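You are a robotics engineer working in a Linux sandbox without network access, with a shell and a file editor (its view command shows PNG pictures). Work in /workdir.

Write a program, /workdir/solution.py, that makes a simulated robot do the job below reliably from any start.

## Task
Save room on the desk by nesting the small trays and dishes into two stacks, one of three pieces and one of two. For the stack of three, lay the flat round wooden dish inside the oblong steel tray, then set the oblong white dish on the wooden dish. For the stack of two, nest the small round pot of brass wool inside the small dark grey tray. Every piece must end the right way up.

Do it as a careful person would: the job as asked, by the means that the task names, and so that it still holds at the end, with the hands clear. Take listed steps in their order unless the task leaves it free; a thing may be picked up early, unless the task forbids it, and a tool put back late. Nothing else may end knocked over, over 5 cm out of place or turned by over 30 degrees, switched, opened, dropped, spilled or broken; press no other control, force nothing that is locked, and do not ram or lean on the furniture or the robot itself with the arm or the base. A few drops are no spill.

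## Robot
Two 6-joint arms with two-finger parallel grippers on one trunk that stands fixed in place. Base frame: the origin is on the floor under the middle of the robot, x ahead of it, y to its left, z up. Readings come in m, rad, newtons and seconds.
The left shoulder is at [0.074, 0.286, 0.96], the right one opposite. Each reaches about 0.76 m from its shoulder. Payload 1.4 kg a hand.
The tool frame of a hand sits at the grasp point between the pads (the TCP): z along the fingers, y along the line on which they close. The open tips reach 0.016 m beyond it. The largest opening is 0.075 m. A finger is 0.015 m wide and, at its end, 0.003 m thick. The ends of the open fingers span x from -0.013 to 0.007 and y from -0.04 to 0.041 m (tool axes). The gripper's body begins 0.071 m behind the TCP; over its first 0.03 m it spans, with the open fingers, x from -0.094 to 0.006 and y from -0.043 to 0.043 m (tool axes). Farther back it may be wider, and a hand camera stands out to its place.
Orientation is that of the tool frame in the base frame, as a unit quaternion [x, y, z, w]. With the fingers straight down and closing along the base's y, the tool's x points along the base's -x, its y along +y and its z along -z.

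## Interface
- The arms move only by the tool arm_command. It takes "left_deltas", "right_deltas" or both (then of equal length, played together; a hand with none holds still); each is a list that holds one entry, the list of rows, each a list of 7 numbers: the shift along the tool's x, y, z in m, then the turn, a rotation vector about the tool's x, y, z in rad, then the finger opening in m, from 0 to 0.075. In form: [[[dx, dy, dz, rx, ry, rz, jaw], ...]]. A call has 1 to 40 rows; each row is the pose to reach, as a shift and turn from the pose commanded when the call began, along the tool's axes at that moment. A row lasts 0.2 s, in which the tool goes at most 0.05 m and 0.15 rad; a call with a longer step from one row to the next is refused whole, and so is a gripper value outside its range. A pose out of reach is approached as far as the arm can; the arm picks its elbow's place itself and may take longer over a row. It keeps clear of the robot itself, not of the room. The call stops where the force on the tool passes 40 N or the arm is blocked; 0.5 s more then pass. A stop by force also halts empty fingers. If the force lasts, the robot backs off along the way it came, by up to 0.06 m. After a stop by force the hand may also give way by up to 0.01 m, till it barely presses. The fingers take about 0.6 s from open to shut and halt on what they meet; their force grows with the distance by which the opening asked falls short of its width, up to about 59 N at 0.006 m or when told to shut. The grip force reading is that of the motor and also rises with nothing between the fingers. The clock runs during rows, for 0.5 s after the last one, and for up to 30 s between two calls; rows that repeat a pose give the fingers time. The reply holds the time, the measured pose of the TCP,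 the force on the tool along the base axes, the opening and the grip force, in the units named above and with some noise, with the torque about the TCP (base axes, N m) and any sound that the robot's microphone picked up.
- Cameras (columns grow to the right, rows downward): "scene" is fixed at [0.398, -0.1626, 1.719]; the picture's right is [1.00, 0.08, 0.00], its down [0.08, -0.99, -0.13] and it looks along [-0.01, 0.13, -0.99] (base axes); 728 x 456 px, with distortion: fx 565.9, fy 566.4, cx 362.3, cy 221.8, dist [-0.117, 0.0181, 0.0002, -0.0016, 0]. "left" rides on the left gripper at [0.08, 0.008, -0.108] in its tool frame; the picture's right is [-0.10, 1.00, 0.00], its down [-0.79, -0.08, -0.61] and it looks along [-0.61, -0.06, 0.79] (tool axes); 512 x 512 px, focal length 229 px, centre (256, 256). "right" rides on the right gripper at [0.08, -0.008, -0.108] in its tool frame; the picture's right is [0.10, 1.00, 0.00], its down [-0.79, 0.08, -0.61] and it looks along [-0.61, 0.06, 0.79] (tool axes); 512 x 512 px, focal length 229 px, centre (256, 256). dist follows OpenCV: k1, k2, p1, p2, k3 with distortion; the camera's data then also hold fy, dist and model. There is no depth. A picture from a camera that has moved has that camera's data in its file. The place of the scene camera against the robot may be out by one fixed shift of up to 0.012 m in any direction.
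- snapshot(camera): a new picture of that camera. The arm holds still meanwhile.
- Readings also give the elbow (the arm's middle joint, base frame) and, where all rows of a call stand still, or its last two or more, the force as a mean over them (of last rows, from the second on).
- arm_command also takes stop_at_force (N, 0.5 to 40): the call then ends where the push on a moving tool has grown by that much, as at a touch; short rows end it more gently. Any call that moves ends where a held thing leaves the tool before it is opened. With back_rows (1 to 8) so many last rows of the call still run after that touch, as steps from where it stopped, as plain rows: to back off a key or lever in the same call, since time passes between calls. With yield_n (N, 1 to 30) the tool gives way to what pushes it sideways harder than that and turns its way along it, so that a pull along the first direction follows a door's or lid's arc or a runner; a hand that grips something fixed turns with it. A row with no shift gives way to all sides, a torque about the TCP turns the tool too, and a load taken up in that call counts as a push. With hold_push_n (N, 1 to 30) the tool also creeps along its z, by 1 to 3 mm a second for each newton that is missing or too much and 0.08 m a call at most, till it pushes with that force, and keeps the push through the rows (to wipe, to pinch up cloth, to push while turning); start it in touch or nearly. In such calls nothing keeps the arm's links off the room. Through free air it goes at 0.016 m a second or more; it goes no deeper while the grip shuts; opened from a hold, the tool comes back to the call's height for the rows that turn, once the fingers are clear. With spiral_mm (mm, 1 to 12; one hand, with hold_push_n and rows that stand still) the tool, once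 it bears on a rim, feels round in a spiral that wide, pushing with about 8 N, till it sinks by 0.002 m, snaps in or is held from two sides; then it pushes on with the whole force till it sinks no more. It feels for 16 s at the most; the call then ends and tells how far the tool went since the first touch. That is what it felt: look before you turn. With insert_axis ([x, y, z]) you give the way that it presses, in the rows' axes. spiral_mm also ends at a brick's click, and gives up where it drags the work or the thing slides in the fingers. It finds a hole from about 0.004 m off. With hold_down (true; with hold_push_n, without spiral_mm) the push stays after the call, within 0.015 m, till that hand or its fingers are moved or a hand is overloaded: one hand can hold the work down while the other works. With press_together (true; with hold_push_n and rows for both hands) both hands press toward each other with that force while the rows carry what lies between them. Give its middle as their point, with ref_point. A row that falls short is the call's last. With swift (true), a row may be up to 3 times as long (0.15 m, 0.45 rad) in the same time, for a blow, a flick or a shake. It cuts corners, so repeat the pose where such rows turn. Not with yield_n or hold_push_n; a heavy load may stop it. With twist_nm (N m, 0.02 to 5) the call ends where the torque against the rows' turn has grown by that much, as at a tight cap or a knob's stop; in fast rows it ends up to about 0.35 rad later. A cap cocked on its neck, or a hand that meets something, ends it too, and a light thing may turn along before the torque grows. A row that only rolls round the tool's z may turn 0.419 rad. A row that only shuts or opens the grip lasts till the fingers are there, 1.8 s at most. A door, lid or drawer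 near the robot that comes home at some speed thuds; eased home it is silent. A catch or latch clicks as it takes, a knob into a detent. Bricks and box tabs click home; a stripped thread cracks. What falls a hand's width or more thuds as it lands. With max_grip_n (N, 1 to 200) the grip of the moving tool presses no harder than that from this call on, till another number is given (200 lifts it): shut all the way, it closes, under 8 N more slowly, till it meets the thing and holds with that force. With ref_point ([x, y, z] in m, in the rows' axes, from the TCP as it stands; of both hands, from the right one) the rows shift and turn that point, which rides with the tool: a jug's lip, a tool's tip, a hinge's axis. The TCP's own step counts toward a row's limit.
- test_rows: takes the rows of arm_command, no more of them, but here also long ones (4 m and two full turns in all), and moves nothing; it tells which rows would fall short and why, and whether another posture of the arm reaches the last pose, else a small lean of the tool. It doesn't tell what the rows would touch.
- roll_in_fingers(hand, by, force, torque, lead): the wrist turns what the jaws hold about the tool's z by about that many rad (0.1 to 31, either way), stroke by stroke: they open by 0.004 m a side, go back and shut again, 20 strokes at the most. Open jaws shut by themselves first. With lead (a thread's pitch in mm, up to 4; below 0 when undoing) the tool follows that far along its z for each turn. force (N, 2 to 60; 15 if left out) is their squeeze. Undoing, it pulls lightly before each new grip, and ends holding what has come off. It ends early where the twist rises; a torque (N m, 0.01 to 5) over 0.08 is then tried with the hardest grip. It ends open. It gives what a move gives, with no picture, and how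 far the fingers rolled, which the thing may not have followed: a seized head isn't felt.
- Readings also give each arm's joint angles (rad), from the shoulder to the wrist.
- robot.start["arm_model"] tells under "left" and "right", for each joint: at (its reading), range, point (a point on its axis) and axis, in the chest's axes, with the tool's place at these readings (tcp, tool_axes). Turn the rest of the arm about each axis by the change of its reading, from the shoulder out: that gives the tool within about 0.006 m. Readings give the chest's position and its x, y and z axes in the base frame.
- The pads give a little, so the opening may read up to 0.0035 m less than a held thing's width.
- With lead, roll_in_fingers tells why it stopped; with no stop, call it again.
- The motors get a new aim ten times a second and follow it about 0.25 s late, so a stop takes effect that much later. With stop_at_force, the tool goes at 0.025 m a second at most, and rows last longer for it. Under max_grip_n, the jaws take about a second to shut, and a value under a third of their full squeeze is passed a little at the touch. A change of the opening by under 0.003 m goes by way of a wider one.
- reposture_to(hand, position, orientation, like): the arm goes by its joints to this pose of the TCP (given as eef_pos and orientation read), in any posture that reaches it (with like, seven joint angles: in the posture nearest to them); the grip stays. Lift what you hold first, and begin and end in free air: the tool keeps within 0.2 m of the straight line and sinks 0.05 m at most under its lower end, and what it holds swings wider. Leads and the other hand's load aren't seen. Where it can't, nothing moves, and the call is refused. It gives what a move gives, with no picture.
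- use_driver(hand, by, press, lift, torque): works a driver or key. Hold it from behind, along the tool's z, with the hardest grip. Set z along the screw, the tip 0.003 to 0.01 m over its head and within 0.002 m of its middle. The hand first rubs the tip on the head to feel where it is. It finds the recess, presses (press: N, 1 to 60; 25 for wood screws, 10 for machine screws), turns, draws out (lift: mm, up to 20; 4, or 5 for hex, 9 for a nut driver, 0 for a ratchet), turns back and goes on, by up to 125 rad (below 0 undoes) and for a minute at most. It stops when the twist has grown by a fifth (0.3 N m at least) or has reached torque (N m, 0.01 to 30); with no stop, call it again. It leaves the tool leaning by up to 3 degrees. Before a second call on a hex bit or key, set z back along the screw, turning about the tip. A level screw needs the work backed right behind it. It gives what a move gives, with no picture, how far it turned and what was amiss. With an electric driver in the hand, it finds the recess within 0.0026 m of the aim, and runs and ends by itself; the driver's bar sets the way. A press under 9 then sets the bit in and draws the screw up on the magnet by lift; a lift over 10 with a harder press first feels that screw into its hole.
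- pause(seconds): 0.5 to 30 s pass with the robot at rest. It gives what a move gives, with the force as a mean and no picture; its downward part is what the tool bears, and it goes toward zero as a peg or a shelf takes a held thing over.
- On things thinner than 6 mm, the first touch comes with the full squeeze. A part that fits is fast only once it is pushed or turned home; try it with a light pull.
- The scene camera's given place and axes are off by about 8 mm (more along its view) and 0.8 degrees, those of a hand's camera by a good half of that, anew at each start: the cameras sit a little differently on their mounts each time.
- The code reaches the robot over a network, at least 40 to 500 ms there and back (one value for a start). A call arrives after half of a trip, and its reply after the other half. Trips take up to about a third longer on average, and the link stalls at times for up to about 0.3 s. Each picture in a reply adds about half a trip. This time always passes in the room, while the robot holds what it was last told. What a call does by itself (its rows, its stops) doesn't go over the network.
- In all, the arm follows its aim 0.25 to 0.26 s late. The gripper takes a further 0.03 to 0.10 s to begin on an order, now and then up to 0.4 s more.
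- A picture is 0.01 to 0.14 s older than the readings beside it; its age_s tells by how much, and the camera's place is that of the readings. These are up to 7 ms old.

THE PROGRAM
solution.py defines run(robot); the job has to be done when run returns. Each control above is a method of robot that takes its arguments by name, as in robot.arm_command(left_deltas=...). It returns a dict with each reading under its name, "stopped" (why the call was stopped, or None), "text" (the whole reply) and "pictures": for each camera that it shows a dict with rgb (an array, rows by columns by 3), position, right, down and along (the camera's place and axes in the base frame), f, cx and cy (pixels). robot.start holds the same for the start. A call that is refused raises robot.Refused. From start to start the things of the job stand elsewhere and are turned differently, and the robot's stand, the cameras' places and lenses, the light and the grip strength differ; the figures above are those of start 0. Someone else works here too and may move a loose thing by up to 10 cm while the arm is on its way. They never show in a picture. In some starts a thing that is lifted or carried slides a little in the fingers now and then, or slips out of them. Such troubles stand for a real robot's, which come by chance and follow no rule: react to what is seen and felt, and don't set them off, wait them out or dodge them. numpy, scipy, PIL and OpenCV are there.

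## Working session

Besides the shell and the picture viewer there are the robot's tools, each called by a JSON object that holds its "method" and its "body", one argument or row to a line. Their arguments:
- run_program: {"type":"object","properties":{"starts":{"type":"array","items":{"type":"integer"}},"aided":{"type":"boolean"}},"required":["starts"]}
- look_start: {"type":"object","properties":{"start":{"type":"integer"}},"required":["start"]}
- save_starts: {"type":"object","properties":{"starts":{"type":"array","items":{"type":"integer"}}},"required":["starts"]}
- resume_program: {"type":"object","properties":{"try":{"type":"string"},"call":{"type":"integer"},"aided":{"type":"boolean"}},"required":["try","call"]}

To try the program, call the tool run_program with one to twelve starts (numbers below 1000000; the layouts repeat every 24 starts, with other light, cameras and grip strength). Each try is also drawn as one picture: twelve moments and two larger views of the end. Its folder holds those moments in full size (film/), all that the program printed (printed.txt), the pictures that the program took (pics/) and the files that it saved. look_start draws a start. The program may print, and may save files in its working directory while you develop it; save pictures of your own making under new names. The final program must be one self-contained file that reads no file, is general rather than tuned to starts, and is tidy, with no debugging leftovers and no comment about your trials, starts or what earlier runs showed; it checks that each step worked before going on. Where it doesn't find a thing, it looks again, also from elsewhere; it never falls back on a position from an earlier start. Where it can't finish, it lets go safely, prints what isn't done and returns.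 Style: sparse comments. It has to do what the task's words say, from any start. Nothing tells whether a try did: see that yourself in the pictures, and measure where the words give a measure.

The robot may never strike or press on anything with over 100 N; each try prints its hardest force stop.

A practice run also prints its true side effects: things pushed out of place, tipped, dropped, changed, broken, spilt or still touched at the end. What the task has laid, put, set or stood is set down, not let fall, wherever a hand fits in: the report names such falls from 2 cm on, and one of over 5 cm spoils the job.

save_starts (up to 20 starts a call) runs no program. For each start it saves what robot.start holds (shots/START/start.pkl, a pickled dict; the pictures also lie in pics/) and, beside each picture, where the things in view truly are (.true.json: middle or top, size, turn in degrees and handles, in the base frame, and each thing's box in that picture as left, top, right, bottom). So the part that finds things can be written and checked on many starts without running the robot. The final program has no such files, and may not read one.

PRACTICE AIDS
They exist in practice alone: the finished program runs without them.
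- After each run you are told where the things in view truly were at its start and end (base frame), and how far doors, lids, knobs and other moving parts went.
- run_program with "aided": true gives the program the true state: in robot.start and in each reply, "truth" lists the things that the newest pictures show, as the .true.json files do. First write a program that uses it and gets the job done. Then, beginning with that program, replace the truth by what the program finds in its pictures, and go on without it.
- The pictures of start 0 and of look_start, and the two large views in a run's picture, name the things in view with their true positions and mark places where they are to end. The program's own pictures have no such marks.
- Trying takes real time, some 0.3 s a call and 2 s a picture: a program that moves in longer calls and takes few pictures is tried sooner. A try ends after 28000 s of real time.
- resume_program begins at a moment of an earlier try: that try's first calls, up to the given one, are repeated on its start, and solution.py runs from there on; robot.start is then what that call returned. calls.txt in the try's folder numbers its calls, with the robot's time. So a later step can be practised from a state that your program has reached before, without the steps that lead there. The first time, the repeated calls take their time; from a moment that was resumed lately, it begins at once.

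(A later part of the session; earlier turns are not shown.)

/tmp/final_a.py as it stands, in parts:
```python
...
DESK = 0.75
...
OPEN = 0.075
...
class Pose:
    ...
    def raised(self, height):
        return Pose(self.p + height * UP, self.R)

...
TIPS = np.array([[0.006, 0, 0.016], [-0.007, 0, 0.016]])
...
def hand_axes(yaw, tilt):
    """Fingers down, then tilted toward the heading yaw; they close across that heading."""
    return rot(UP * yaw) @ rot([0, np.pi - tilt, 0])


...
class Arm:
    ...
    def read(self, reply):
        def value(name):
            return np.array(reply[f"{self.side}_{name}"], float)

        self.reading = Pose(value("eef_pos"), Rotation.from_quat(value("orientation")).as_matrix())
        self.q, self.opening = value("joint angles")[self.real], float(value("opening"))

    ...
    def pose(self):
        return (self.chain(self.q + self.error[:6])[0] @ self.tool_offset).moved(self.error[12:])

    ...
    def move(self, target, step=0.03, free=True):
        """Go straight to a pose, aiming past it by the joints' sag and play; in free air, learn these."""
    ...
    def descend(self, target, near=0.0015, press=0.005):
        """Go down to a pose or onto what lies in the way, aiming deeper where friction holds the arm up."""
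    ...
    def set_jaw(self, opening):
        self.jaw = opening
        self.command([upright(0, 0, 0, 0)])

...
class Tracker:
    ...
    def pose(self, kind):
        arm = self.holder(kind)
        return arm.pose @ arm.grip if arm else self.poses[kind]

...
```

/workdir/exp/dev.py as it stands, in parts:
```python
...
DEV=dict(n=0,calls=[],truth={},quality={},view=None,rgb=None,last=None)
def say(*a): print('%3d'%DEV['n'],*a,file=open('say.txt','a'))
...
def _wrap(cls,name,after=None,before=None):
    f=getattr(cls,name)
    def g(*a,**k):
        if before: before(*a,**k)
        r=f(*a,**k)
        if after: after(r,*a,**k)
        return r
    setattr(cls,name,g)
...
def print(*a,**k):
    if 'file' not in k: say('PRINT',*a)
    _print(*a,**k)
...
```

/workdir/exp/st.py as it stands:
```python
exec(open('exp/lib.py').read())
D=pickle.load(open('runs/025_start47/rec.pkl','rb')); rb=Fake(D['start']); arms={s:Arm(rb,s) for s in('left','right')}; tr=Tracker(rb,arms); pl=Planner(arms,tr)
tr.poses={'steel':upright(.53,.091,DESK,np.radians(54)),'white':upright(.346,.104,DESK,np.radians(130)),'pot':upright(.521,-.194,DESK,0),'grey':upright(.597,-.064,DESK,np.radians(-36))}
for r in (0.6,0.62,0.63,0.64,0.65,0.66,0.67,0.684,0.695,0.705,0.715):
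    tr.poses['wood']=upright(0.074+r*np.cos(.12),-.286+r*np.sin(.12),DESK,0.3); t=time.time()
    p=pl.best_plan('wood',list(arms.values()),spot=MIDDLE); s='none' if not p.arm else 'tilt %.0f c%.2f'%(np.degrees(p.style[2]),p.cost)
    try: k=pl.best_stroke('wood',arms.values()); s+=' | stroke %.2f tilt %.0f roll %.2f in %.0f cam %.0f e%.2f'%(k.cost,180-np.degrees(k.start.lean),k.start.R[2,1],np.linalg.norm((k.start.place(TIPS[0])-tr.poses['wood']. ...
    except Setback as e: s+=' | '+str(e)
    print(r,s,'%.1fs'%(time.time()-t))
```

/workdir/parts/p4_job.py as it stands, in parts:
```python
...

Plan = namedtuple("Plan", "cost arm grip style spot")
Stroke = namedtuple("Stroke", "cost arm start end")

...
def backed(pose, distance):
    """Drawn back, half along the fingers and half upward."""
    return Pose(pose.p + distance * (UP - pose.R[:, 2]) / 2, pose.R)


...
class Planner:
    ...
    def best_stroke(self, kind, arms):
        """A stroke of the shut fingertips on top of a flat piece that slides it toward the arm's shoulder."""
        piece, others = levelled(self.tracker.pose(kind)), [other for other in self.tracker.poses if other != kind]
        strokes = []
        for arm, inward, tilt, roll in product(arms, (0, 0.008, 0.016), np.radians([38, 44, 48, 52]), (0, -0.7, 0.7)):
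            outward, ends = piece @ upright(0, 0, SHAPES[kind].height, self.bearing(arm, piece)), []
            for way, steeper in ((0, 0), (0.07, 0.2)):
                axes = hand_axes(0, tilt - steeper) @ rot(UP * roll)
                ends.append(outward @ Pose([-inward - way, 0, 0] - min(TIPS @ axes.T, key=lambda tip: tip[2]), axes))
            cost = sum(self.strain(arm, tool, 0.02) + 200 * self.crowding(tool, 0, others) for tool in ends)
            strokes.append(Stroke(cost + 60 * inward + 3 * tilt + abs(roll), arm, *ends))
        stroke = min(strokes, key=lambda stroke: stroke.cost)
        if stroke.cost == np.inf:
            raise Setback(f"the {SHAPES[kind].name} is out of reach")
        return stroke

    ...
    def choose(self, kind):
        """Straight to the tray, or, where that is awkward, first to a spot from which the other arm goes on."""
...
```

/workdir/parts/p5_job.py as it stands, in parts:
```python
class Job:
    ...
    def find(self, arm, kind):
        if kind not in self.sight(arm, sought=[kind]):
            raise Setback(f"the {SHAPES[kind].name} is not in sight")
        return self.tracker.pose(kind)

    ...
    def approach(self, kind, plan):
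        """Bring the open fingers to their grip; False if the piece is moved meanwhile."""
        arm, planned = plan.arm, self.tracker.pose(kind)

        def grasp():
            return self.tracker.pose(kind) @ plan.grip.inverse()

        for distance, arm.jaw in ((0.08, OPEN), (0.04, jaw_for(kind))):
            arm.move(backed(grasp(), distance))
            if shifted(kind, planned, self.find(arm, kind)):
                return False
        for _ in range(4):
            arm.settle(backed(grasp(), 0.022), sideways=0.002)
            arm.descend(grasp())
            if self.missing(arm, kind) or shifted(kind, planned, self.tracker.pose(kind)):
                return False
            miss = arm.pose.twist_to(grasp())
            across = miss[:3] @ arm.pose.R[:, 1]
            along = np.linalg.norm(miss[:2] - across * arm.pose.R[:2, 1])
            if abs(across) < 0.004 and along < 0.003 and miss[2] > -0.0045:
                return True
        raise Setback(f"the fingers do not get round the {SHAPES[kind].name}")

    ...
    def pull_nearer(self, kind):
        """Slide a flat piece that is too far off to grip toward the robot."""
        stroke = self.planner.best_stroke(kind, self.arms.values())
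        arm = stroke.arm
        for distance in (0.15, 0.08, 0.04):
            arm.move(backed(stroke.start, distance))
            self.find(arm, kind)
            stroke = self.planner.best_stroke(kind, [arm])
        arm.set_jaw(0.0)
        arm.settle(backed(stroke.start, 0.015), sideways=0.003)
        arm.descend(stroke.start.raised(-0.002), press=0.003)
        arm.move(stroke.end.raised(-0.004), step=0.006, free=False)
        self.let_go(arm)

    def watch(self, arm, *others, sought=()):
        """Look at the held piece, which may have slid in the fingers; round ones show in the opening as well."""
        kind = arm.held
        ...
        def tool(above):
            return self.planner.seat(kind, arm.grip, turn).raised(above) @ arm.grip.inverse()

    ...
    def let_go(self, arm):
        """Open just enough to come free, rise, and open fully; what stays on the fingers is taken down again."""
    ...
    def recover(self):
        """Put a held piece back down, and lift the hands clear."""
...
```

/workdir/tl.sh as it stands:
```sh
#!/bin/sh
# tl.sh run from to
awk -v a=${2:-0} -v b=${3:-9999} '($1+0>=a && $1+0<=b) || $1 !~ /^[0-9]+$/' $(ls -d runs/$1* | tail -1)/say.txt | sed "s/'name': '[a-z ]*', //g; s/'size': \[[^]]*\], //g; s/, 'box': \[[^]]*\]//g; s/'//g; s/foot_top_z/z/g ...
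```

```bash
cd /workdir; python - <<'E'
def sub(f,a,b):
    s=open(f).read(); assert s.count(a)==1,(f,a,s.count(a)); open(f,'w').write(s.replace(a,b))
sub('parts/p4_job.py','''        for arm, inward, tilt, roll in product(arms, (0, 0.008, 0.016), np.radians([38, 44, 48, 52]), (0, -0.7, 0.7)):
''','''        for arm, inward, tilt, roll in product(arms, (0, 0.008, 0.016), np.radians([38, 42, 45, 48]), ROLLS):
''')
sub('parts/p4_job.py','''
Plan = namedtuple''','''ROLLS = np.radians([0, -60, 60, -90, 90])

Plan = namedtuple''')
sub('parts/p5_job.py','''        for distance in (0.15, 0.08, 0.04):
            arm.move(backed(stroke.start, distance))
            self.find(arm, kind)
            stroke = self.planner.best_stroke(kind, [arm])
        arm.set_jaw(0.0)
''','''        for distance, arm.jaw in ((0.15, OPEN), (0.08, 0.0), (0.04, 0.0)):
            arm.move(backed(stroke.start, distance))
            planned = self.tracker.pose(kind)
            self.find(arm, kind)
            stroke = self.planner.best_stroke(kind, [arm])
''')
sub('parts/p5_job.py','''            planned = self.tracker.pose(kind)
            self.find(arm, kind)
            stroke''','''            self.find(arm, kind)
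            stroke''')
sub('parts/p5_job.py','''free=False)
        self.let_go(arm)

    def watch''','''free=False)
        arm.move(backed(arm.pose, 0.08), step=0.01)
        self.let_go(arm)

    def watch''')
E
python exp/st.py | tail -6; cat > exp/pull.py <<'E'

_wrap(Planner,'best_stroke',lambda k,pl,*a: say('PLAN stroke %.2f tilt %.0f roll %.2f'%(k.cost,180-np.degrees(k.start.lean),k.start.R[2,1])))
E
./build.sh exp/dev.py exp/pull.py
```

```text
0.66 tilt 46 c3.39 | stroke 2.94 tilt 48 roll 0.00 in 0 cam 14 e0.76 3.0s
0.67 none | stroke 3.56 tilt 48 roll 0.00 in 8 cam 14 e0.73 2.8s
0.684 none | stroke 4.49 tilt 48 roll 0.74 in 0 cam 9 e0.85 2.3s
0.695 none | stroke 4.94 tilt 48 roll 0.74 in 0 cam 9 e0.68 2.3s
0.705 none | stroke 5.57 tilt 48 roll 0.74 in 8 cam 9 e0.65 2.3s
0.715 none | stroke 6.25 tilt 48 roll 0.74 in 16 cam 9 e0.61 2.7s
```

{"method": "run_program", "body": {
  "starts": [1007],
  "aided": true
}}

```text
start 1007: the program ran to its end; ended at 327 s after 163 calls; force stops 0; side effects: none; picture: runs/028_start1007/film.png
truly, at the start (base frame, m): small wooden dish middle [0.66, -0.24, 0.753], turned 37.0 degrees; steel rod tray middle [0.53, 0.091, 0.76], turned 54.0 degrees; weighing dish middle [0.346, 0.104, 0.757], turned 130.0 degrees; brass wool tip cleaner middle [0.521, -0.194, 0.76], turned 149.0 degrees; small grey tray middle [0.597, -0.064, 0.757], turned -36.0 degrees; rechargeable battery middle [0.177, 0.247, 0.757], turned -45.0 degrees; rechargeable battery middle [0.212, 0.283, 0.757], turned -45.0 degrees; solder wire reel middle [0.385, 0.322, 0.764], turned -45.0 degrees; rechargeable battery middle [0.248, 0.318, 0.757], turned -45.0 degrees; small copper square middle [0.52, 0.279,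 0.764], turned -37.0 degrees; heatproof tile middle [0.52, 0.279, 0.756], turned -45.0 degrees; soldering iron lead middle [0.364, 0.443, 0.757]; mobile phone middle [0.704, 0.088, 0.754], turned -52.0 degrees
truly, at the end (base frame, m): small wooden dish middle [0.732, -0.273, 0.754], turned 39.0 degrees; steel rod tray middle [0.53, 0.091, 0.76], turned 54.0 degrees; weighing dish middle [0.346, 0.104, 0.757], turned 130.0 degrees; brass wool tip cleaner middle [0.598, -0.062, 0.764], turned 160.0 degrees; small grey tray middle [0.597, -0.064, 0.757], turned -36.0 degrees; soldering iron lead middle [0.364, 0.443, 0.757]; rechargeable battery middle [0.248, 0.318, 0.757], turned -45.0 degrees; solder wire reel middle [0.385, 0.322, 0.764], turned -45.0 degrees; soldering heat dial middle [0.43, 0.563, 0.79], turned to 0.0 degrees (shut 0.0, open 240.0); rechargeable battery middle [0.212, 0.283, 0.757], turned -45.0 degrees; soldering station switch middle [0.471, 0.535, 0.786], turned to -11.0 degrees (shut -11.0, open 11.0); soldering iron middle [0.539, 0.487, 0.788], turned -45.0 degrees; rechargeable battery middle [0.177, 0.247, 0.757], turned -45.0 degrees; soldering iron rest middle [0.52, 0.47, 0.772], turned -45.0 degrees; soldering station middle [0.491, 0.605, 0.797], turned -45.0 degrees; small copper square middle [0.52, 0.279, 0.764], turned -37.0 degrees
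truly, parts that move: soldering heat dial turns from 0 (shut) to 240 (open) degrees: 0 at the start, 0 to 0 on the way, 0 at the end; soldering station switch turns from -11 (shut) to 11 (open) degrees: -11 at the start, -11 to -11 on the way, -11 at the end
Setback: the wooden dish is out of the right arm's reach.
Not done: the wooden dish is not nested in the steel tray.
Not done: the white dish is not nested in the steel tray.
```

```bash
cd /workdir; W=150 ./tl.sh 028_start1007 9 52 | cut -c1-150; grep -E "MOVED wood|PLAN stroke" runs/028_start1007/say.txt | cut -c1-60 | awk '/MOVED/' | tr '\n' ';'
```

```text
  9   move r to (642.8,-247.5,50.1) err (-0.4,-0.8,0.4) (-0.1,-0.0,0.2) e1.13 F [-7.5, -0.3, 0.8] open 70.1 
 10 MOVED wood (68.0,-31.0,0.0) 2 T 0
 10 look r wood q0.69 z-0.0 l0.0 e(-9.6,-0.2,0.5) T0
 11   move r to (626.7,-249.7,94.7) err (0.8,-1.0,2.8) (-0.0,-0.7,-0.1) e1.21 F [6.7, 1.9, -0.5] open 70.1 
 12   move r to (665.1,-276.0,148.4) err (-0.8,0.8,-2.2) (-0.2,0.3,-0.1) e0.59 F [-6.8, 0.3, -0.6] open 75.2 
 13 MOVED wood (5.0,-2.0,1.0) 0 T 0
 13 look r wood q0.77 z0.0 l0.0 e(1.9,-8.6,-0.5) T0
 13 PLAN wood  NONE
 13 PRINT Setback: the wooden dish is out of the right arms reach.
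 14   move r to (300.0,-450.0,230.0) err (0.2,-0.6,-0.5) (0.3,0.1,0.1) e1.55 F [2.3, -1.4, 0.3] open 75.2 
 15 look s wood|pot q1.00 z-0.0 l0.0 e(2.0,-4.9,-0.0) T0|white q0.98 z0.0 l0.0 e(3.6,-2.1,0.0)-1.0 T0|steel q0.98 z-0.0 l0.0 e(4.3,-3.9,-0.0)-0.5 T0|g
 16 look s wood q0.68 z0.0 l0.0 e(1.3,-7.7,-0.5) T0|pot|white|steel|grey
 16 PLAN wood  NONE
 17 PLAN wood to spot (406.0,-14.0) NONE
 17 PLAN wood from spot left tilt 15 family 0 cost 0.55
 17 PLAN stroke 3.62 tilt 48 roll 0.00
 18   move r to (662.7,-282.8,147.3) err (1.7,-0.7,2.3) (0.4,-0.4,-0.4) e1.13 F [-5.5, -1.4, 0.6] open 75.2 
 19 look r wood q0.65 z0.0 l0.0 e(1.6,-7.8,-0.5) T0
 19 PLAN stroke 3.64 tilt 48 roll 0.00
 20   move r to (689.0,-282.1,88.9) err (-0.5,-0.2,0.2) (-0.1,-0.1,-0.0) e1.02 F [-7.8, -0.4, 1.3] open 0.0 
 21 look r wood q0.82 z0.0 l0.0 e(1.6,-7.8,-0.5) T0
 21 PLAN stroke 3.63 tilt 48 roll 0.00
 22   move r to (703.8,-281.7,55.5) err (2.2,-0.2,1.3) (0.1,-0.2,0.0) e0.89 F [1.2, 0.6, -0.8] open 0.0 
 23 look r wood q0.78 z0.0 l0.0 e(1.6,-7.9,-0.5) T0
 23 PLAN stroke 3.63 tilt 48 roll 0.00
 24   move r to (713.1,-281.5,34.7) err (-3.0,-0.6,-2.6) (-0.2,0.8,-0.1) e0.81 F [-7.6, -1.1, 1.6] open 0.0 
 25   move r to (713.1,-281.5,34.7) err (2.6,0.2,3.6) (-0.0,-0.4,0.1) e0.79 F [6.2, -0.2, -1.5] open 0.0 
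 26   move r to (718.7,-281.3,20.2) err (-1.2,-0.4,1.1) (-0.1,-0.1,-0.0) e0.75 F [-8.9, 0.0, 2.3] open 0.0 contact
 27   move r to (651.9,-283.2,19.4) err (-0.0,0.3,3.9) (0.3,-0.0,0.1) e1.02 F [12.2, 0.1, -3.4] open 0.0 contact
 28   move r to (628.0,-283.7,95.4) err (-1.3,-0.4,0.3) (-0.1,-0.0,-0.1) e1.15 F [7.3, 0.5, -1.8] open 0.0 
 29   jaw r 5.0 -> 6.0 0.1 F [5.9, 0.1, -0.7] z 95.9
 30   jaw r 75.0 -> 75.0 0.1 F [3.7, 0.5, -0.6] z 95.9
 31   move r to (610.0,-284.1,145.5) err (-2.2,0.2,-2.1) (-0.0,0.6,0.0) e1.17 F [0.6, -0.3, -1.8] open 75.0 
 32   move r to (300.0,-450.0,230.0) err (3.4,1.1,-0.7) (0.6,-0.4,-0.0) e1.56 F [6.6, -1.8, 1.1] open 75.0 
 33 look s wood|pot q1.00 z-0.0 l0.0 e(2.0,-4.5,-0.0) T0|white q0.98 z0.0 l0.0 e(3.7,-1.8,0.0)-1.0 T0|steel q0.98 z-0.0 l0.0 e(4.3,-3.5,-0.0)-0.5 T0|g
 34 look s wood q0.67 z0.0 l0.0 e(1.0,-7.1,-0.5) T0|pot|white|steel|grey
 34 PLAN wood  NONE
 35 PLAN wood to spot (408.0,-12.0) NONE
 35 PLAN wood from spot left tilt 15 family 0 cost 0.55
 35 PLAN stroke 3.65 tilt 48 roll 0.00
 36   move r to (662.5,-282.2,147.3) err (0.1,0.9,-1.3) (0.3,0.2,-0.1) e1.13 F [-6.6, -0.4, -0.5] open 75.0 
 37 look r wood q0.78 z0.0 l0.0 e(1.0,-7.1,-0.5) T0
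 37 PLAN stroke 3.58 tilt 48 roll 0.00
 38   move r to (688.4,-281.5,88.9) err (-0.2,-0.6,-0.7) (-0.2,-0.2,-0.1) e1.03 F [-7.5, -0.5, 1.1] open 0.0 
 39 look r wood q0.77 z0.0 l0.0 e(1.0,-7.1,-0.5) T0
 39 PLAN stroke 3.59 tilt 48 roll 0.00
 40   move r to (703.3,-281.0,55.5) err (0.0,-0.0,1.0) (-0.2,-0.0,-0.0) e0.91 F [-8.8, -0.1, 1.6] open 0.0 
 41 look r wood q0.78 z0.0 l0.0 e(1.0,-7.1,-0.5) T0
 41 PLAN stroke 3.62 tilt 48 roll 0.00
 42   move r to (712.5,-280.7,34.7) err (-1.8,0.9,-1.2) (-0.2,0.2,-0.1) e0.81 F [-8.8, 0.0, 1.4] open 0.0 
 43   move r to (718.1,-280.5,20.2) err (1.4,1.4,1.5) (0.1,-0.1,0.2) e0.70 F [-6.2, 1.3, 0.9] open 0.0 contact
 44   move r to (718.1,-280.5,18.6) err (2.5,0.3,4.9) (0.1,-0.7,0.2) e0.71 F [8.5, 0.9, -1.4] open 0.0 contact
 45   move r to (718.1,-280.5,17.2) err (4.6,0.5,4.4) (0.0,-0.9,0.3) e0.69 F [2.5, 0.2, 2.6] open 0.0 contact
 46   move r to (651.3,-282.5,19.4) err (-0.7,0.8,3.5) (0.3,-0.3,0.3) e1.03 F [-0.3, 0.2, -1.8] open 0.0 contact
 47   move r to (626.6,-282.7,94.9) err (3.4,0.5,5.0) (0.1,-0.9,0.1) e1.15 F [11.2, 0.3, -0.9] open 0.0 
 48   jaw r 5.0 -> 5.9 0.0 F [6.0, -0.1, -0.3] z 99.1
 49   jaw r 75.0 -> 75.1 0.0 F [5.4, -0.1, -0.9] z 98.1
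 50   move r to (610.1,-283.3,147.6) err (-3.0,-0.1,-2.5) (-0.1,0.7,-0.0) e1.18 F [5.9, 0.4, -0.8] open 75.1 
 51   move r to (300.0,-450.0,230.0) err (1.7,-1.1,1.0) (0.1,-0.6,-0.2) e1.55 F [4.5, -2.1, 1.3] open 75.1 
 52 look s wood|pot q1.00 z-0.0 l0.0 e(2.0,-3.8,-0.0) T0|white q0.98 z0.0 l0.0 e(4.2,-0.9,0.0)-1.1 T0|steel q0.97 z-0.0 l0.0 e(4.7,-2.9,-0.0)-0.6 T0|g
 10 MOVED wood (68.0,-31.0,0.0) 2 T 0; 13 MOVED wood (5.0,-2.0,1.0) 0 T 0;
```

```bash
cd /workdir; python - <<'E'
def sub(f,a,b):
    s=open(f).read(); assert s.count(a)==1,(f,a,s.count(a)); open(f,'w').write(s.replace(a,b))
sub('parts/p5_job.py','''        arm.descend(stroke.start.raised(-0.002), press=0.003)
        arm.move(stroke.end.raised(-0.004), step=0.006, free=False)
''','''        for tool in (stroke.start, stroke.end):
            arm.move(tool.raised(-0.011), step=0.005, free=False)
''')
E
cat > exp/pull.py <<'E'

_wrap(Planner,'best_stroke',lambda k,pl,*a: say('PLAN stroke %.2f tilt %.0f roll %.2f'%(k.cost,180-np.degrees(k.start.lean),k.start.R[2,1])))
_survey=Job.survey
STOP_AFTER=True
def survey(job):
    _survey(job)
    if not DEV.get('pushed'):
        DEV['pushed']=True; arm=job.arms['right']; tr=job.tracker
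        def at(r,tilt):
            d=tr.pose('wood').p-arm.points[0]; h=np.arctan2(d[1],d[0]); axes=hand_axes(h,tilt)
            return Pose(np.r_[arm.points[0][:2]+r*np.array([np.cos(h),np.sin(h)]),DESK+0.001]-min(TIPS@axes.T,key=lambda t:t[2]),axes)
        r0=lambda: np.linalg.norm((tr.pose('wood').p-arm.points[0])[:2])
        for d in (0.15,0.08,0.04): arm.move(backed(at(r0()-0.04,0.65),d)); job.find(arm,'wood')
        arm.set_jaw(0.022); a,b=at(r0()-0.04,0.65),at(0.685,0.82)
        arm.descend(a); arm.move(b,step=0.005,free=False); arm.move(backed(arm.pose,0.08)); job.let_go(arm); _survey(job); say('PRINT pushed to r %.3f'%r0())
    elif STOP_AFTER and job.planner.choose('wood').arm or job.tries['wood']>=2: raise SystemError('practice end')
Job.survey=survey
E
./build.sh exp/dev.py exp/pull.py
```

```text
(no output)
```

{"method": "run_program", "body": {
  "starts": [24],
  "aided": true
}}

```text
start 24: the program ran to its end; ended at 105 s after 53 calls; force stops 0; side effects: none; picture: runs/029_start24/film.png
truly, at the start (base frame, m): small wooden dish middle [0.66, -0.237, 0.753], turned 16.0 degrees; steel rod tray middle [0.462, 0.105, 0.76], turned -138.0 degrees; weighing dish middle [0.334, -0.001, 0.757], turned -131.0 degrees; brass wool tip cleaner middle [0.468, -0.173, 0.76], turned -21.0 degrees; small grey tray middle [0.593, -0.11, 0.757], turned -142.0 degrees; rechargeable battery middle [0.141, 0.283, 0.757], turned -45.0 degrees; solder wire reel middle [0.315, 0.322, 0.764], turned -45.0 degrees; rechargeable battery middle [0.177, 0.318, 0.757], turned -45.0 degrees; small copper square middle [0.449, 0.279, 0.764], turned -37.0 degrees; heatproof tile middle [0.449, 0.279, 0.756], turned -45.0 degrees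; mobile phone middle [0.633, 0.088, 0.754], turned -52.0 degrees; soldering iron lead middle [0.294, 0.443, 0.757]
truly, at the end (base frame, m): small wooden dish middle [0.458, 0.103, 0.757], turned 55.0 degrees; steel rod tray middle [0.462, 0.105, 0.76], turned -138.0 degrees; weighing dish middle [0.334, -0.001, 0.757], turned -131.0 degrees; brass wool tip cleaner middle [0.468, -0.173, 0.76], turned -21.0 degrees; small grey tray middle [0.593, -0.11, 0.757], turned -142.0 degrees; soldering iron lead middle [0.294, 0.443, 0.757]; solder wire reel middle [0.315, 0.322, 0.764], turned -45.0 degrees; soldering iron rest middle [0.449, 0.47, 0.772], turned -45.0 degrees; rechargeable battery middle [0.177, 0.318, 0.757], turned -45.0 degrees; small copper square middle [0.449, 0.279, 0.764], turned -37.0 degrees; heatproof tile middle [0.449, 0.279, 0.756], turned -45.0 degrees; rechargeable battery middle [0.141, 0.283, 0.757], turned -45.0 degrees; battery charger middle [0.612, 0.428, 0.763], turned -45.0 degrees; battery charger cord middle [0.653, 0.523, 0.768]
truly, parts that move: top pedestal drawer slides from 0 (shut) to 370 (open) mm: 0 at the start, 0 to 0 on the way, 0 at the end; soldering heat dial turns from 0 (shut) to 240 (open) degrees: 0 at the start, 0 to 0 on the way, 0 at the end; soldering station switch turns from -11 (shut) to 11 (open) degrees: -11 at the start, -11 to -11 on the way, -11 at the end
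^^
  File "solution.py", line 1436, in survey
    elif STOP_AFTER and job.planner.choose('wood').arm or job.tries['wood']>=2: raise SystemError('practice end')
                                                                                ^^^^^^^^^^^^^^^^^^^^^^^^^^^^^^^^^
SystemError: practice end
```

```bash
cd /workdir; n=$(grep "pushed" runs/029_start24/say.txt | awk '{print $1}'); W=120 ./tl.sh 029_start24 $((n-2)) $((n+40)) | cut -c1-120 | grep -vE "look s|spot|jaw"
```

```text
 19   move r to (300.0,-450.0,230.0) err (2.7,-0.6,-0.8) (0.5,0.4,-0.1) e1.59 F [4.0, -1.7, 0.2] open 75.1 
 20 MOVED wood (40.0,4.0,1.0) 1 T 0
 21 PRINT pushed to r 0.650
 21 PLAN wood  right tilt 42 family 0 cost 3.10
 23   move r to (648.4,-236.3,144.6) err (-1.8,0.8,-1.3) (0.3,0.6,0.0) e1.11 F [-9.1, -1.4, 0.2] open 75.1 
 24 look r wood q0.83 z0.0 l0.0 e(6.2,3.1,-0.5) T0
 24 PLAN wood  right tilt 42 family 0 cost 3.08
 25   move r to (671.6,-233.6,83.6) err (-2.2,-0.2,-0.4) (-0.3,0.3,-0.2) e1.04 F [-7.2, -1.6, 1.2] open 75.1 
 26 look r wood q0.80 z0.0 l0.0 e(6.3,3.2,-0.5) T0
 27   move r to (685.0,-232.2,48.8) err (-1.0,-0.6,0.2) (-0.2,0.4,-0.1) e0.93 F [-8.6, -2.2, 1.6] open 70.0 
 28 look r wood q0.77 z0.0 l0.0 e(6.4,3.2,-0.5) T0
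 29   move r to (691.1,-231.5,33.1) err (0.7,-0.9,-0.3) (-0.1,0.2,-0.0) e0.85 F [-13.8, -1.6, 1.5] open 70.0 
 30   move r to (698.4,-230.7,13.9) err (0.6,-0.3,2.3) (0.1,-0.3,-0.0) e0.79 F [-8.8, -0.6, 1.9] open 70.0 contact
 31   move r to (698.4,-230.7,11.6) err (1.3,-0.4,4.4) (-0.1,-0.6,-0.1) e0.79 F [-5.8, -0.5, 0.9] open 70.0 contact
 32   move r to (698.4,-230.7,9.5) err (1.3,-0.4,6.5) (-0.1,-0.4,0.1) e0.79 F [-5.5, -1.4, 2.8] open 70.0 contact
 33 look r wood q0.79 z0.0 l0.0 e(6.6,3.2,-0.5) T0
 35   move r to (698.2,-231.6,50.9) err (-1.7,-0.9,-1.4) (-0.1,0.1,0.1) e0.76 F [1.4, 0.2, -2.2] open 55.6 
 36 look r wood q0.59 z32.5 l0.9 e(7.4,2.4,1.0) T1 grip(5.1,0.0,18.5)
 37   move r to (457.7,100.0,50.9) err (-0.2,4.2,11.9) (1.2,-1.2,0.7) e1.49 F [-2.8, -3.3, 0.8] open 55.6 
 38 look r wood q0.73 z44.6 l0.5 e(4.7,5.1,-0.9) T2 grip(4.8,-0.0,18.8)|steel q0.93 z-0.0 l0.0 e(2.2,2.3,-0.0)1.0 T0
 39   move r to (457.5,100.5,43.9) err (1.4,2.3,1.7) (0.2,-0.3,0.4) e1.49 F [1.0, -0.4, 1.4] open 55.6 
 40   move r to (457.5,100.5,43.9) err (-0.3,1.2,0.2) (0.1,-0.0,0.1) e1.49 F [4.1, 4.4, -0.6] open 55.6 
 41 look r wood q0.76 z25.5 l0.1 e(4.9,5.9,0.0) T1 grip(4.8,-0.1,19.1)|steel q0.91 z-0.0 l0.0 e(2.2,2.3,-0.0)1.0 T0
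 42   move r to (457.5,100.5,21.1) err (-1.4,0.2,-0.5) (-0.0,-0.1,-0.0) e1.50 F [-0.6, 0.6, 1.4] open 55.6 contact
 43 look r wood q0.51 z6.7 l3.0 e(6.1,6.5,1.2) T1 grip(2.8,0.0,18.4)|steel q0.88 z-0.0 l0.0 e(2.1,2.3,-0.0)1.0 T0
 43 SEATED wood (1.3,1.5,6.7) (-3.0,-0.4)  true (4.3,-1.2,5.5) tilt 1
 45   move r to (456.6,101.8,52.0) err (-1.8,-1.3,-8.1) (-0.8,0.5,-0.1) e1.49 F [4.4, 3.8, -3.5] open 60.8 
 47   move r to (442.0,87.3,91.2) err (0.8,0.1,-0.7) (0.0,-0.2,-0.2) e1.56 F [1.1, 1.7, -0.4] open 74.7 
 48 look r wood q0.78 z1.9 l2.5 e(5.3,5.6,-1.6) T0|steel q0.90 z-0.0 l0.0 e(2.7,2.9,-0.0)1.0 T0
 49   move r to (479.3,51.1,89.9) err (-0.8,-4.0,-0.9) (-0.5,0.1,-0.6) e1.55 F [-4.6, -3.5, 0.8] open 74.7 
 50 look r wood q0.73 z3.0 l3.2 e(4.5,5.3,-0.5) T0|steel q0.92 z-0.0 l0.0 e(3.1,3.2,-0.0)0.9 T0
 50 SEATED wood (-2.0,1.8,3.0) (-2.6,-1.8)  true (4.3,-1.2,3.5) tilt 0
 51   move r to (300.0,-450.0,230.0) err (-0.8,0.1,-0.4) (0.3,-0.0,-0.1) e1.59 F [-6.0, 4.4, -2.8] open 74.7 
 53 PLAN wood  left tilt 0 family 0 cost 0.31
 53 Traceback (most recent call last):
  File "solution.py", line 1418, in run
    try: _run(Recorder(robot))
         ~~~~^^^^^^^^^^^^^^^^^
  File "solution.py", line 1312, in run
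    job.survey()
    ~~~~~~~~~~^^
  File "solution.py", line 1436, in survey
    elif STOP_AFTER and job.planner.choose(wood).arm or job.tries[wood]>=2: raise SystemError(practice end)
                                                                                ^^^^^^^^^^^^^^^^^^^^^^^^^^^^^^^^^
SystemError: practice end

 53 PRINT ^^
  File "solution.py", line 1436, in survey
    elif STOP_AFTER and job.planner.choose(wood).arm or job.tries[wood]>=2: raise SystemError(practice end)
                                                                                ^^^^^^^^^^^^^^^^^^^^^^^^^^^^^^^^^
SystemError: practice end
```

```bash
cd /workdir; sed -i 's/for way, steeper in ((0, 0), (0.07, 0.2)):/for way, steeper in ((0, 0), (0.05, 0.12)):/' parts/p4_job.py
python - <<'E'
s=open('exp/pull.py').read().split('_survey=Job.survey')[0]
s+='''def push_out(job,to):
    arm=job.arms['right']; tr=job.tracker
    def at(r,tilt):
        d=tr.pose('wood').p-arm.points[0]; h=np.arctan2(d[1],d[0]); axes=hand_axes(h,tilt)
        return Pose(np.r_[arm.points[0][:2]+r*np.array([np.cos(h),np.sin(h)]),DESK+0.0]-min(TIPS@axes.T,key=lambda t:t[2]),axes)
    r0=lambda: np.linalg.norm((tr.pose('wood').p-arm.points[0])[:2])
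    for d in (0.15,0.06): arm.move(backed(at(r0()-0.04,0.75),d)); job.find(arm,'wood')
    arm.set_jaw(0.022); a,b=at(r0()-0.04,0.75),at(to-0.026,0.83)
    arm.descend(a); arm.move(b.raised(-0.004),step=0.005,free=False); arm.move(backed(arm.pose,0.08)); job.let_go(arm); job.survey(); say('PRINT pushed to r %.3f'%r0())
def _run(robot):
    global ROLLS
    job=Job(robot); job.survey()
    for roll in (0,90,-90,60):
        push_out(job,0.69); ROLLS=np.radians([roll])
        try: job.pull_nearer('wood')
        except Setback as e: print(e); job.recover()
        job.survey(); say('PRINT pulled',roll)
'''
open('exp/pull.py','w').write(s)
E
./build.sh exp/dev.py exp/pull.py
```

```text
(no output)
```

{"method": "run_program", "body": {
  "starts": [24],
  "aided": true
}}

```text
start 24: the program ran to its end; ended at 249 s after 125 calls; force stops 0; side effects: none; picture: runs/030_start24/film.png
truly, at the start (base frame, m): small wooden dish middle [0.66, -0.237, 0.753], turned 16.0 degrees; steel rod tray middle [0.462, 0.105, 0.76], turned -138.0 degrees; weighing dish middle [0.334, -0.001, 0.757], turned -131.0 degrees; brass wool tip cleaner middle [0.468, -0.173, 0.76], turned -21.0 degrees; small grey tray middle [0.593, -0.11, 0.757], turned -142.0 degrees; rechargeable battery middle [0.141, 0.283, 0.757], turned -45.0 degrees; solder wire reel middle [0.315, 0.322, 0.764], turned -45.0 degrees; rechargeable battery middle [0.177, 0.318, 0.757], turned -45.0 degrees; small copper square middle [0.449, 0.279, 0.764], turned -37.0 degrees; heatproof tile middle [0.449, 0.279, 0.756], turned -45.0 degrees; mobile phone middle [0.633, 0.088, 0.754], turned -52.0 degrees; soldering iron lead middle [0.294, 0.443, 0.757]
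truly, at the end (base frame, m): small wooden dish middle [0.743, -0.215, 0.754], turned 42.0 degrees; steel rod tray middle [0.462, 0.105, 0.76], turned -138.0 degrees; weighing dish middle [0.334, -0.001, 0.757], turned -131.0 degrees; brass wool tip cleaner middle [0.468, -0.173, 0.76], turned -21.0 degrees; small grey tray middle [0.593, -0.11, 0.757], turned -142.0 degrees; soldering iron lead middle [0.294, 0.443, 0.757]; solder wire reel middle [0.315, 0.322, 0.764], turned -45.0 degrees; soldering iron rest middle [0.449, 0.47, 0.772], turned -45.0 degrees; rechargeable battery middle [0.177, 0.318, 0.757], turned -45.0 degrees; small copper square middle [0.449, 0.279, 0.764], turned -37.0 degrees; heatproof tile middle [0.449, 0.279, 0.756], turned -45.0 degrees; rechargeable battery middle [0.141, 0.283, 0.757], turned -45.0 degrees; battery charger middle [0.612, 0.428, 0.763], turned -45.0 degrees; battery charger cord middle [0.653, 0.523, 0.768]
truly, parts that move: top pedestal drawer slides from 0 (shut) to 370 (open) mm: 0 at the start, 0 to 0 on the way, 0 at the end
```

```bash
cd /workdir; awk '/PRINT pushed/{p=1} /PRINT pulled/{p=0} /MOVED|PRINT|STOP|Error|MISSING/{print;next} p&&/contact/{print} /PLAN stroke/{k=$6$8; if(k!=l)print; l=k}' runs/030_start24/say.txt | cut -c1-110
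```

```text
 17 MOVED wood (56.0,20.0,1.0) 24 T 0
 18 PRINT pushed to r 0.669
 18 PLAN stroke 2.80 tilt 48 roll 0.00
 26   move r to (715.4,-213.3,11.2) err (6.6,1.0,10.7) (0.2,-1.7,-0.1) e0.79 F [-6.8, -1.0, 3.1] open 0.1 cont
 27   move r to (667.7,-219.6,12.0) err (1.6,0.4,4.8) (-0.1,-0.8,0.1) e1.08 F [5.2, 0.8, -1.7] open 0.1 contac
 33 MOVED wood (-3.0,0.0,0.0) 0 T 0
 34 PRINT pulled 0
 47 MOVED wood (33.0,3.0,0.0) 2 T 0
 48 PRINT pushed to r 0.698
 48 PLAN stroke 4.57 tilt 48 roll 0.74
 56   move r to (741.0,-216.1,6.7) err (4.3,-1.3,10.4) (0.1,-1.2,0.0) e0.80 F [-7.8, -0.2, 3.1] open 0.0 conta
 57   move r to (692.8,-222.5,8.1) err (1.5,-0.7,3.8) (0.1,-0.7,-0.2) e1.13 F [6.4, 0.1, -2.1] open 0.0 contac
 63 MOVED wood (-5.0,0.0,0.0) 0 T 0
 64 PRINT pulled 90
 79 PRINT pushed to r 0.694
 79 PLAN stroke 4.44 tilt 48 roll -0.74
 87   move r to (735.2,-204.1,6.7) err (6.5,1.4,11.5) (0.1,-2.0,0.1) e0.90 F [-6.0, -2.1, 3.2] open 0.0 contac
 88   move r to (687.0,-210.5,8.1) err (0.9,0.7,5.4) (0.2,-0.8,0.4) e1.21 F [4.6, -0.2, -3.1] open 0.0 contact
 94 MOVED wood (-12.0,-3.0,-1.0) 0 T 0
 95 PRINT pulled -90
108 MOVED wood (16.0,2.0,1.0) 0 T 0
109 PRINT pushed to r 0.697
109 PLAN stroke 4.84 tilt 48 roll 0.64
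117   move r to (734.0,-217.3,8.9) err (6.6,-0.7,10.4) (0.2,-1.8,-0.2) e0.70 F [-7.4, -0.8, 2.6] open 0.3 cont
118   move r to (686.0,-223.6,10.0) err (2.6,-0.5,4.2) (0.0,-1.0,-0.3) e1.04 F [7.1, 0.4, -2.6] open 0.3 conta
125 PRINT pulled 60
```

```bash
cd /workdir && ls && cat build.sh && wc -l parts/* && cat parts/p4*.py
```

```text
build.sh
exp
parts
parts_ctx2
parts_ctx3
parts_ctx4
parts_ctx5
parts_ctx6
parts_v0
pics
runs
shots
sm.sh
solution.py
start0
tl.sh
tools_sheet.py
viz
vs.py
#!/bin/sh
cd /workdir
cat parts/p*.py "$@" > solution.py
python -c "import ast;ast.parse(open('solution.py').read())"
  136 parts/p0_head.py
  210 parts/p1_vision.py
  232 parts/p2_arm.py
  231 parts/p3_track.py
  192 parts/p4_job.py
  324 parts/p5_job.py
 1325 total


STEPS = {"wood": "steel", "white": "steel", "pot": "grey"}
TIP_HEIGHT = {"wood": -0.002, "white": 0.007, "pot": 0.0105}
HELD_WIDTH = {"wood": (0.051, 0.061), "white": (0.0008, 0.0045), "pot": (0.050, 0.059)}
TRIES = 7
PARKED = {"left": Pose([0.3, 0.42, 1.0], hand_axes(0.3, 0)), "right": Pose([0.3, -0.45, 0.98], hand_axes(-0.3, 0))}
VANTAGES = (("left", 0.36, 0.1), ("right", 0.38, -0.15), ("right", 0.54, -0.24), ("left", 0.52, 0.06))
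MIDDLE = upright(0.4, 0.0, DESK, 0)
BEAM_FRONT, BEAM_TOP = 0.18, 0.885  # the robot's own cross-beam, with a margin
AWKWARD = 2.4
SWINGS = np.radians([0, -15, 15, -30, 30, -45, 45, -65, 65])
ROLLS = np.radians([0, -60, 60, -90, 90])

Plan = namedtuple("Plan", "cost arm grip style spot")
Stroke = namedtuple("Stroke", "cost arm start end")


def grip_on(kind, yaw, tilt, wall):
    """A piece's pose in the tool frame: round ones are held across, the white dish by one long wall."""
    axes, s = hand_axes(yaw, tilt), SHAPES[kind]
    p = [0, wall * (s.width - s.wall) / 2, 0] - axes @ PAD
    p[2] = TIP_HEIGHT[kind] - (TIPS @ axes.T)[:, 2].min()
    return Pose(p, axes).inverse()


def jaw_for(kind):
    return SHAPES[kind].width + 0.013 if is_round(kind) else 0.03


def holds(arm, kind):
    return HELD_WIDTH[kind][0] < arm.opening < HELD_WIDTH[kind][1]


def backed(pose, distance):
    """Drawn back, half along the fingers and half upward."""
    return Pose(pose.p + distance * (UP - pose.R[:, 2]) / 2, pose.R)


def beside(pose, distance):
    return Pose(pose.p + distance * pose.R[:, 1], pose.R)


def shifted(kind, before, after):
    change = before.twist_to(after)
    return np.linalg.norm(change[:2]) > 0.012 or (not is_round(kind) and abs(wrap(change[5], np.pi)) > 0.1)


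class Planner:
    """Chooses the arm and the grip from where the pieces stand."""

    def __init__(self, arms, tracker):
        self.arms, self.tracker = arms, tracker
        self.tried, self.homes = Counter(), {}

    def seat(self, kind, grip, turn, spot=None):
        """Where a piece comes to rest in its tray, or on a spot of the desk.

        The white dish is a touch longer than the tray's opening: the end under the hand camera goes down
        onto the wooden dish and the other end lies on the rim.
        """
        middle = levelled(spot or self.tracker.pose(STEPS[kind])) @ upright(0, 0, 0, turn)
        if spot or is_round(kind):
            return middle.raised(0 if spot else FLOOR)
        end, wall = np.sign(grip.R[0, 0]), np.sign(grip.inverse().p[1])
        return middle @ Pose([-0.005 * end, -0.0005 * wall, 0.0143], rot([0, 0.105 * end, 0]))

    def crowding(self, tool, opening, kinds):
        """How far the fingers and the camera come within a safe margin of these pieces' walls."""
        edge = np.array([np.add(a, np.subtract(b, a) * t) for a, b, _ in FINGER_EDGES for t in (0, 0.25, 0.5, 0.75)])
        points = tool.place(np.vstack(both_fingers(edge, opening) + [CAMERA]))
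        worst = 0.0
        for kind in kinds:
            x, y, z = self.tracker.pose(kind).inverse().place(points).T
            s = SHAPES[kind]
            gap = np.maximum(np.abs(outline_distance(kind, x, y) + s.wall / 2) - s.wall / 2, z - s.height)
            worst = max(worst, 0.008 - gap.min())
        return worst

    @staticmethod
    def strain(arm, tool, margin=0.04):
        """A cost for reaching down to a pose; infinite where the arm can't."""
        costs = []
        if tool.place(HAND)[:, 2].min() < DESK + 0.006:
            return np.inf
        for pose in (tool, tool.raised(0.05)):
            q, reached = arm.joints_for(pose, margin)
            hand = arm.chain(q)[0].place(HAND)
            gap = hand[hand[:, 2] < BEAM_TOP, 0].min(initial=1) - BEAM_FRONT
            if not reached or gap < 0:
                return np.inf
            room = np.minimum(q - arm.limits[:, 0], arm.limits[:, 1] - q).min()
            costs.append(1.5 * ramp(q[2], 0.95, 0.5) ** 2 + ramp(room, 0.25, 0) + 0.1 * abs(q[5])
                         + 0.2 * abs(q[4] - np.pi / 2) + 0.5 * ramp(gap, 0.025, 0))
        return max(costs)

    @staticmethod
    def bearing(arm, pose):
        """The heading from the shoulder to a pose, in that pose's axes."""
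        return np.arctan2(*(pose.p - arm.points[0])[1::-1]) - pose.yaw

    def best_turn(self, arm, kind, grip, spot=None, margin=0.04):
        """The cost of putting down a piece so held, and its turn against its tray or spot."""
        others = [other for other in self.tracker.poses
                  if other != kind and (spot or STEPS[kind] not in (other, STEPS.get(other)))]
        opening = SHAPES[kind].width + 0.003 if is_round(kind) else 0.01

        def cost(turn):
            tool = self.seat(kind, grip, turn, spot) @ grip.inverse()
            tight = self.crowding(tool, opening, [STEPS[kind]]) if is_round(kind) else 0
            return self.strain(arm, tool, margin) + 120 * tight + 200 * self.crowding(tool, opening, others)

        turns = self.bearing(arm, spot or self.tracker.pose(STEPS[kind])) + SWINGS - grip.inverse().yaw - np.pi
        return min((cost(turn), turn) for turn in (turns if is_round(kind) else (0, np.pi)))

    def best_plan(self, kind, arms, piece=None, spot=None):
        piece, plans = piece or self.tracker.pose(kind), [Plan(np.inf, None, None, None, None)]
        others = [other for other in self.tracker.poses if other != kind]
        for arm in arms:
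            if is_round(kind):
                families = [(self.bearing(arm, piece) + SWINGS, 0)]
            else:
                families = [([yaw], wall) for yaw in (0, np.pi) for wall in (-1, 1)]
            for tilt in np.radians([-15, 0, 8, 15, 22, 28, 34, 38, 42, 46, 50]):
                for family, (yaws, wall) in enumerate(families):
                    def pick_cost(yaw):
                        tool = piece @ grip_on(kind, yaw, tilt, wall).inverse()
                        askew = 4 * abs(tool.R[2, 1]) * is_round(kind)
                        return self.strain(arm, tool) + 200 * self.crowding(tool, jaw_for(kind), others) + askew

                    cost, yaw = min((pick_cost(yaw), yaw) for yaw in yaws)
                    if cost < np.inf:
                        grip, style = grip_on(kind, yaw, tilt, wall), (kind, arm.side, tilt, family)
                        cost += self.best_turn(arm, kind, grip, spot)[0] + 1.5 * abs(tilt) + 2 * tilt ** 2
                        plans.append(Plan(cost + 0.3 * self.tried[style], arm, grip, style, spot))
        return min(plans, key=lambda plan: plan.cost)

    def best_stroke(self, kind, arms):
        """A stroke of the shut fingertips on top of a flat piece that slides it toward the arm's shoulder."""
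        piece, others = levelled(self.tracker.pose(kind)), [other for other in self.tracker.poses if other != kind]
        strokes = []
        for arm, inward, tilt, roll in product(arms, (0, 0.008, 0.016), np.radians([38, 42, 45, 48]), ROLLS):
            outward, ends = piece @ upright(0, 0, SHAPES[kind].height, self.bearing(arm, piece)), []
            for way, steeper in ((0, 0), (0.05, 0.12)):
                axes = hand_axes(0, tilt - steeper) @ rot(UP * roll)
                ends.append(outward @ Pose([-inward - way, 0, 0] - min(TIPS @ axes.T, key=lambda tip: tip[2]), axes))
            cost = sum(self.strain(arm, tool, 0.02) + 200 * self.crowding(tool, 0, others) for tool in ends)
            strokes.append(Stroke(cost + 60 * inward + 3 * tilt + abs(roll), arm, *ends))
        stroke = min(strokes, key=lambda stroke: stroke.cost)
        if stroke.cost == np.inf:
            raise Setback(f"the {SHAPES[kind].name} is out of reach")
        return stroke

    def bare_spot(self, kind):
        """A spot of the desk with nothing on it that both arms reach, or None."""
        points, colour, bare = self.tracker.view("scene").top_down(MIDDLE, 0.18, 0.002)
        bare &= np.hypot(*np.gradient(cv2.GaussianBlur(colour.mean(2), (0, 0), 1))) < 0.04
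        for other, pose in self.tracker.poses.items():
            bare &= outline_distance(other, *np.moveaxis(pose.inverse().place(points), -1, 0)[:2]) > 0
        room = 0.002 * cv2.distanceTransform(np.pad(bare, 1).astype(np.uint8), cv2.DIST_L2, 5)[1:-1, 1:-1]
        spots = points[room > SHAPES[kind].length / 2 + 0.025]
        nearest = min(spots, key=lambda p: np.linalg.norm(p - MIDDLE.p), default=None)
        return None if nearest is None else upright(*nearest, self.tracker.pose(kind).yaw)

    def choose(self, kind):
        """Straight to the tray, or, where that is awkward, first to a spot from which the other arm goes on."""
        arms = list(self.arms.values())
        plan = self.best_plan(kind, arms)
        spot = self.bare_spot(kind) if plan.cost > AWKWARD else None
        if spot:
            first, second = self.best_plan(kind, arms, spot=spot), self.best_plan(kind, arms, piece=spot)
            if max(first.cost, second.cost) + 0.6 < plan.cost:
                return first
        return plan

    def refuge(self, arm):
        """Where a piece just taken can be put back: if in reach, where it last lay flat on the desk."""
        kind, pose = arm.held, self.tracker.pose(arm.held)
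        if kind not in self.homes or pose.p[2] < DESK + 0.002:
            self.homes[kind] = pose
            return pose
        cost, turn = self.best_turn(arm, kind, arm.grip, self.homes[kind])
        return self.seat(kind, arm.grip, turn, self.homes[kind]) if cost < np.inf else pose

    def carry_height(self, kind, goal):
        """For the piece's underside: low, yet clear of the pieces on the way."""
        way, tops = np.linspace(self.tracker.pose(kind).p, goal.p, 20), [DESK + 0.021]
        for other, pose in self.tracker.poses.items():
            gap = outline_distance(other, *pose.inverse().place(way).T[:2]).min() - SHAPES[kind].length / 2
            if other != kind and gap < 0.015:
                tops.append(hull(other, pose)[:, 2].max())
        return max(tops) + 0.013
```

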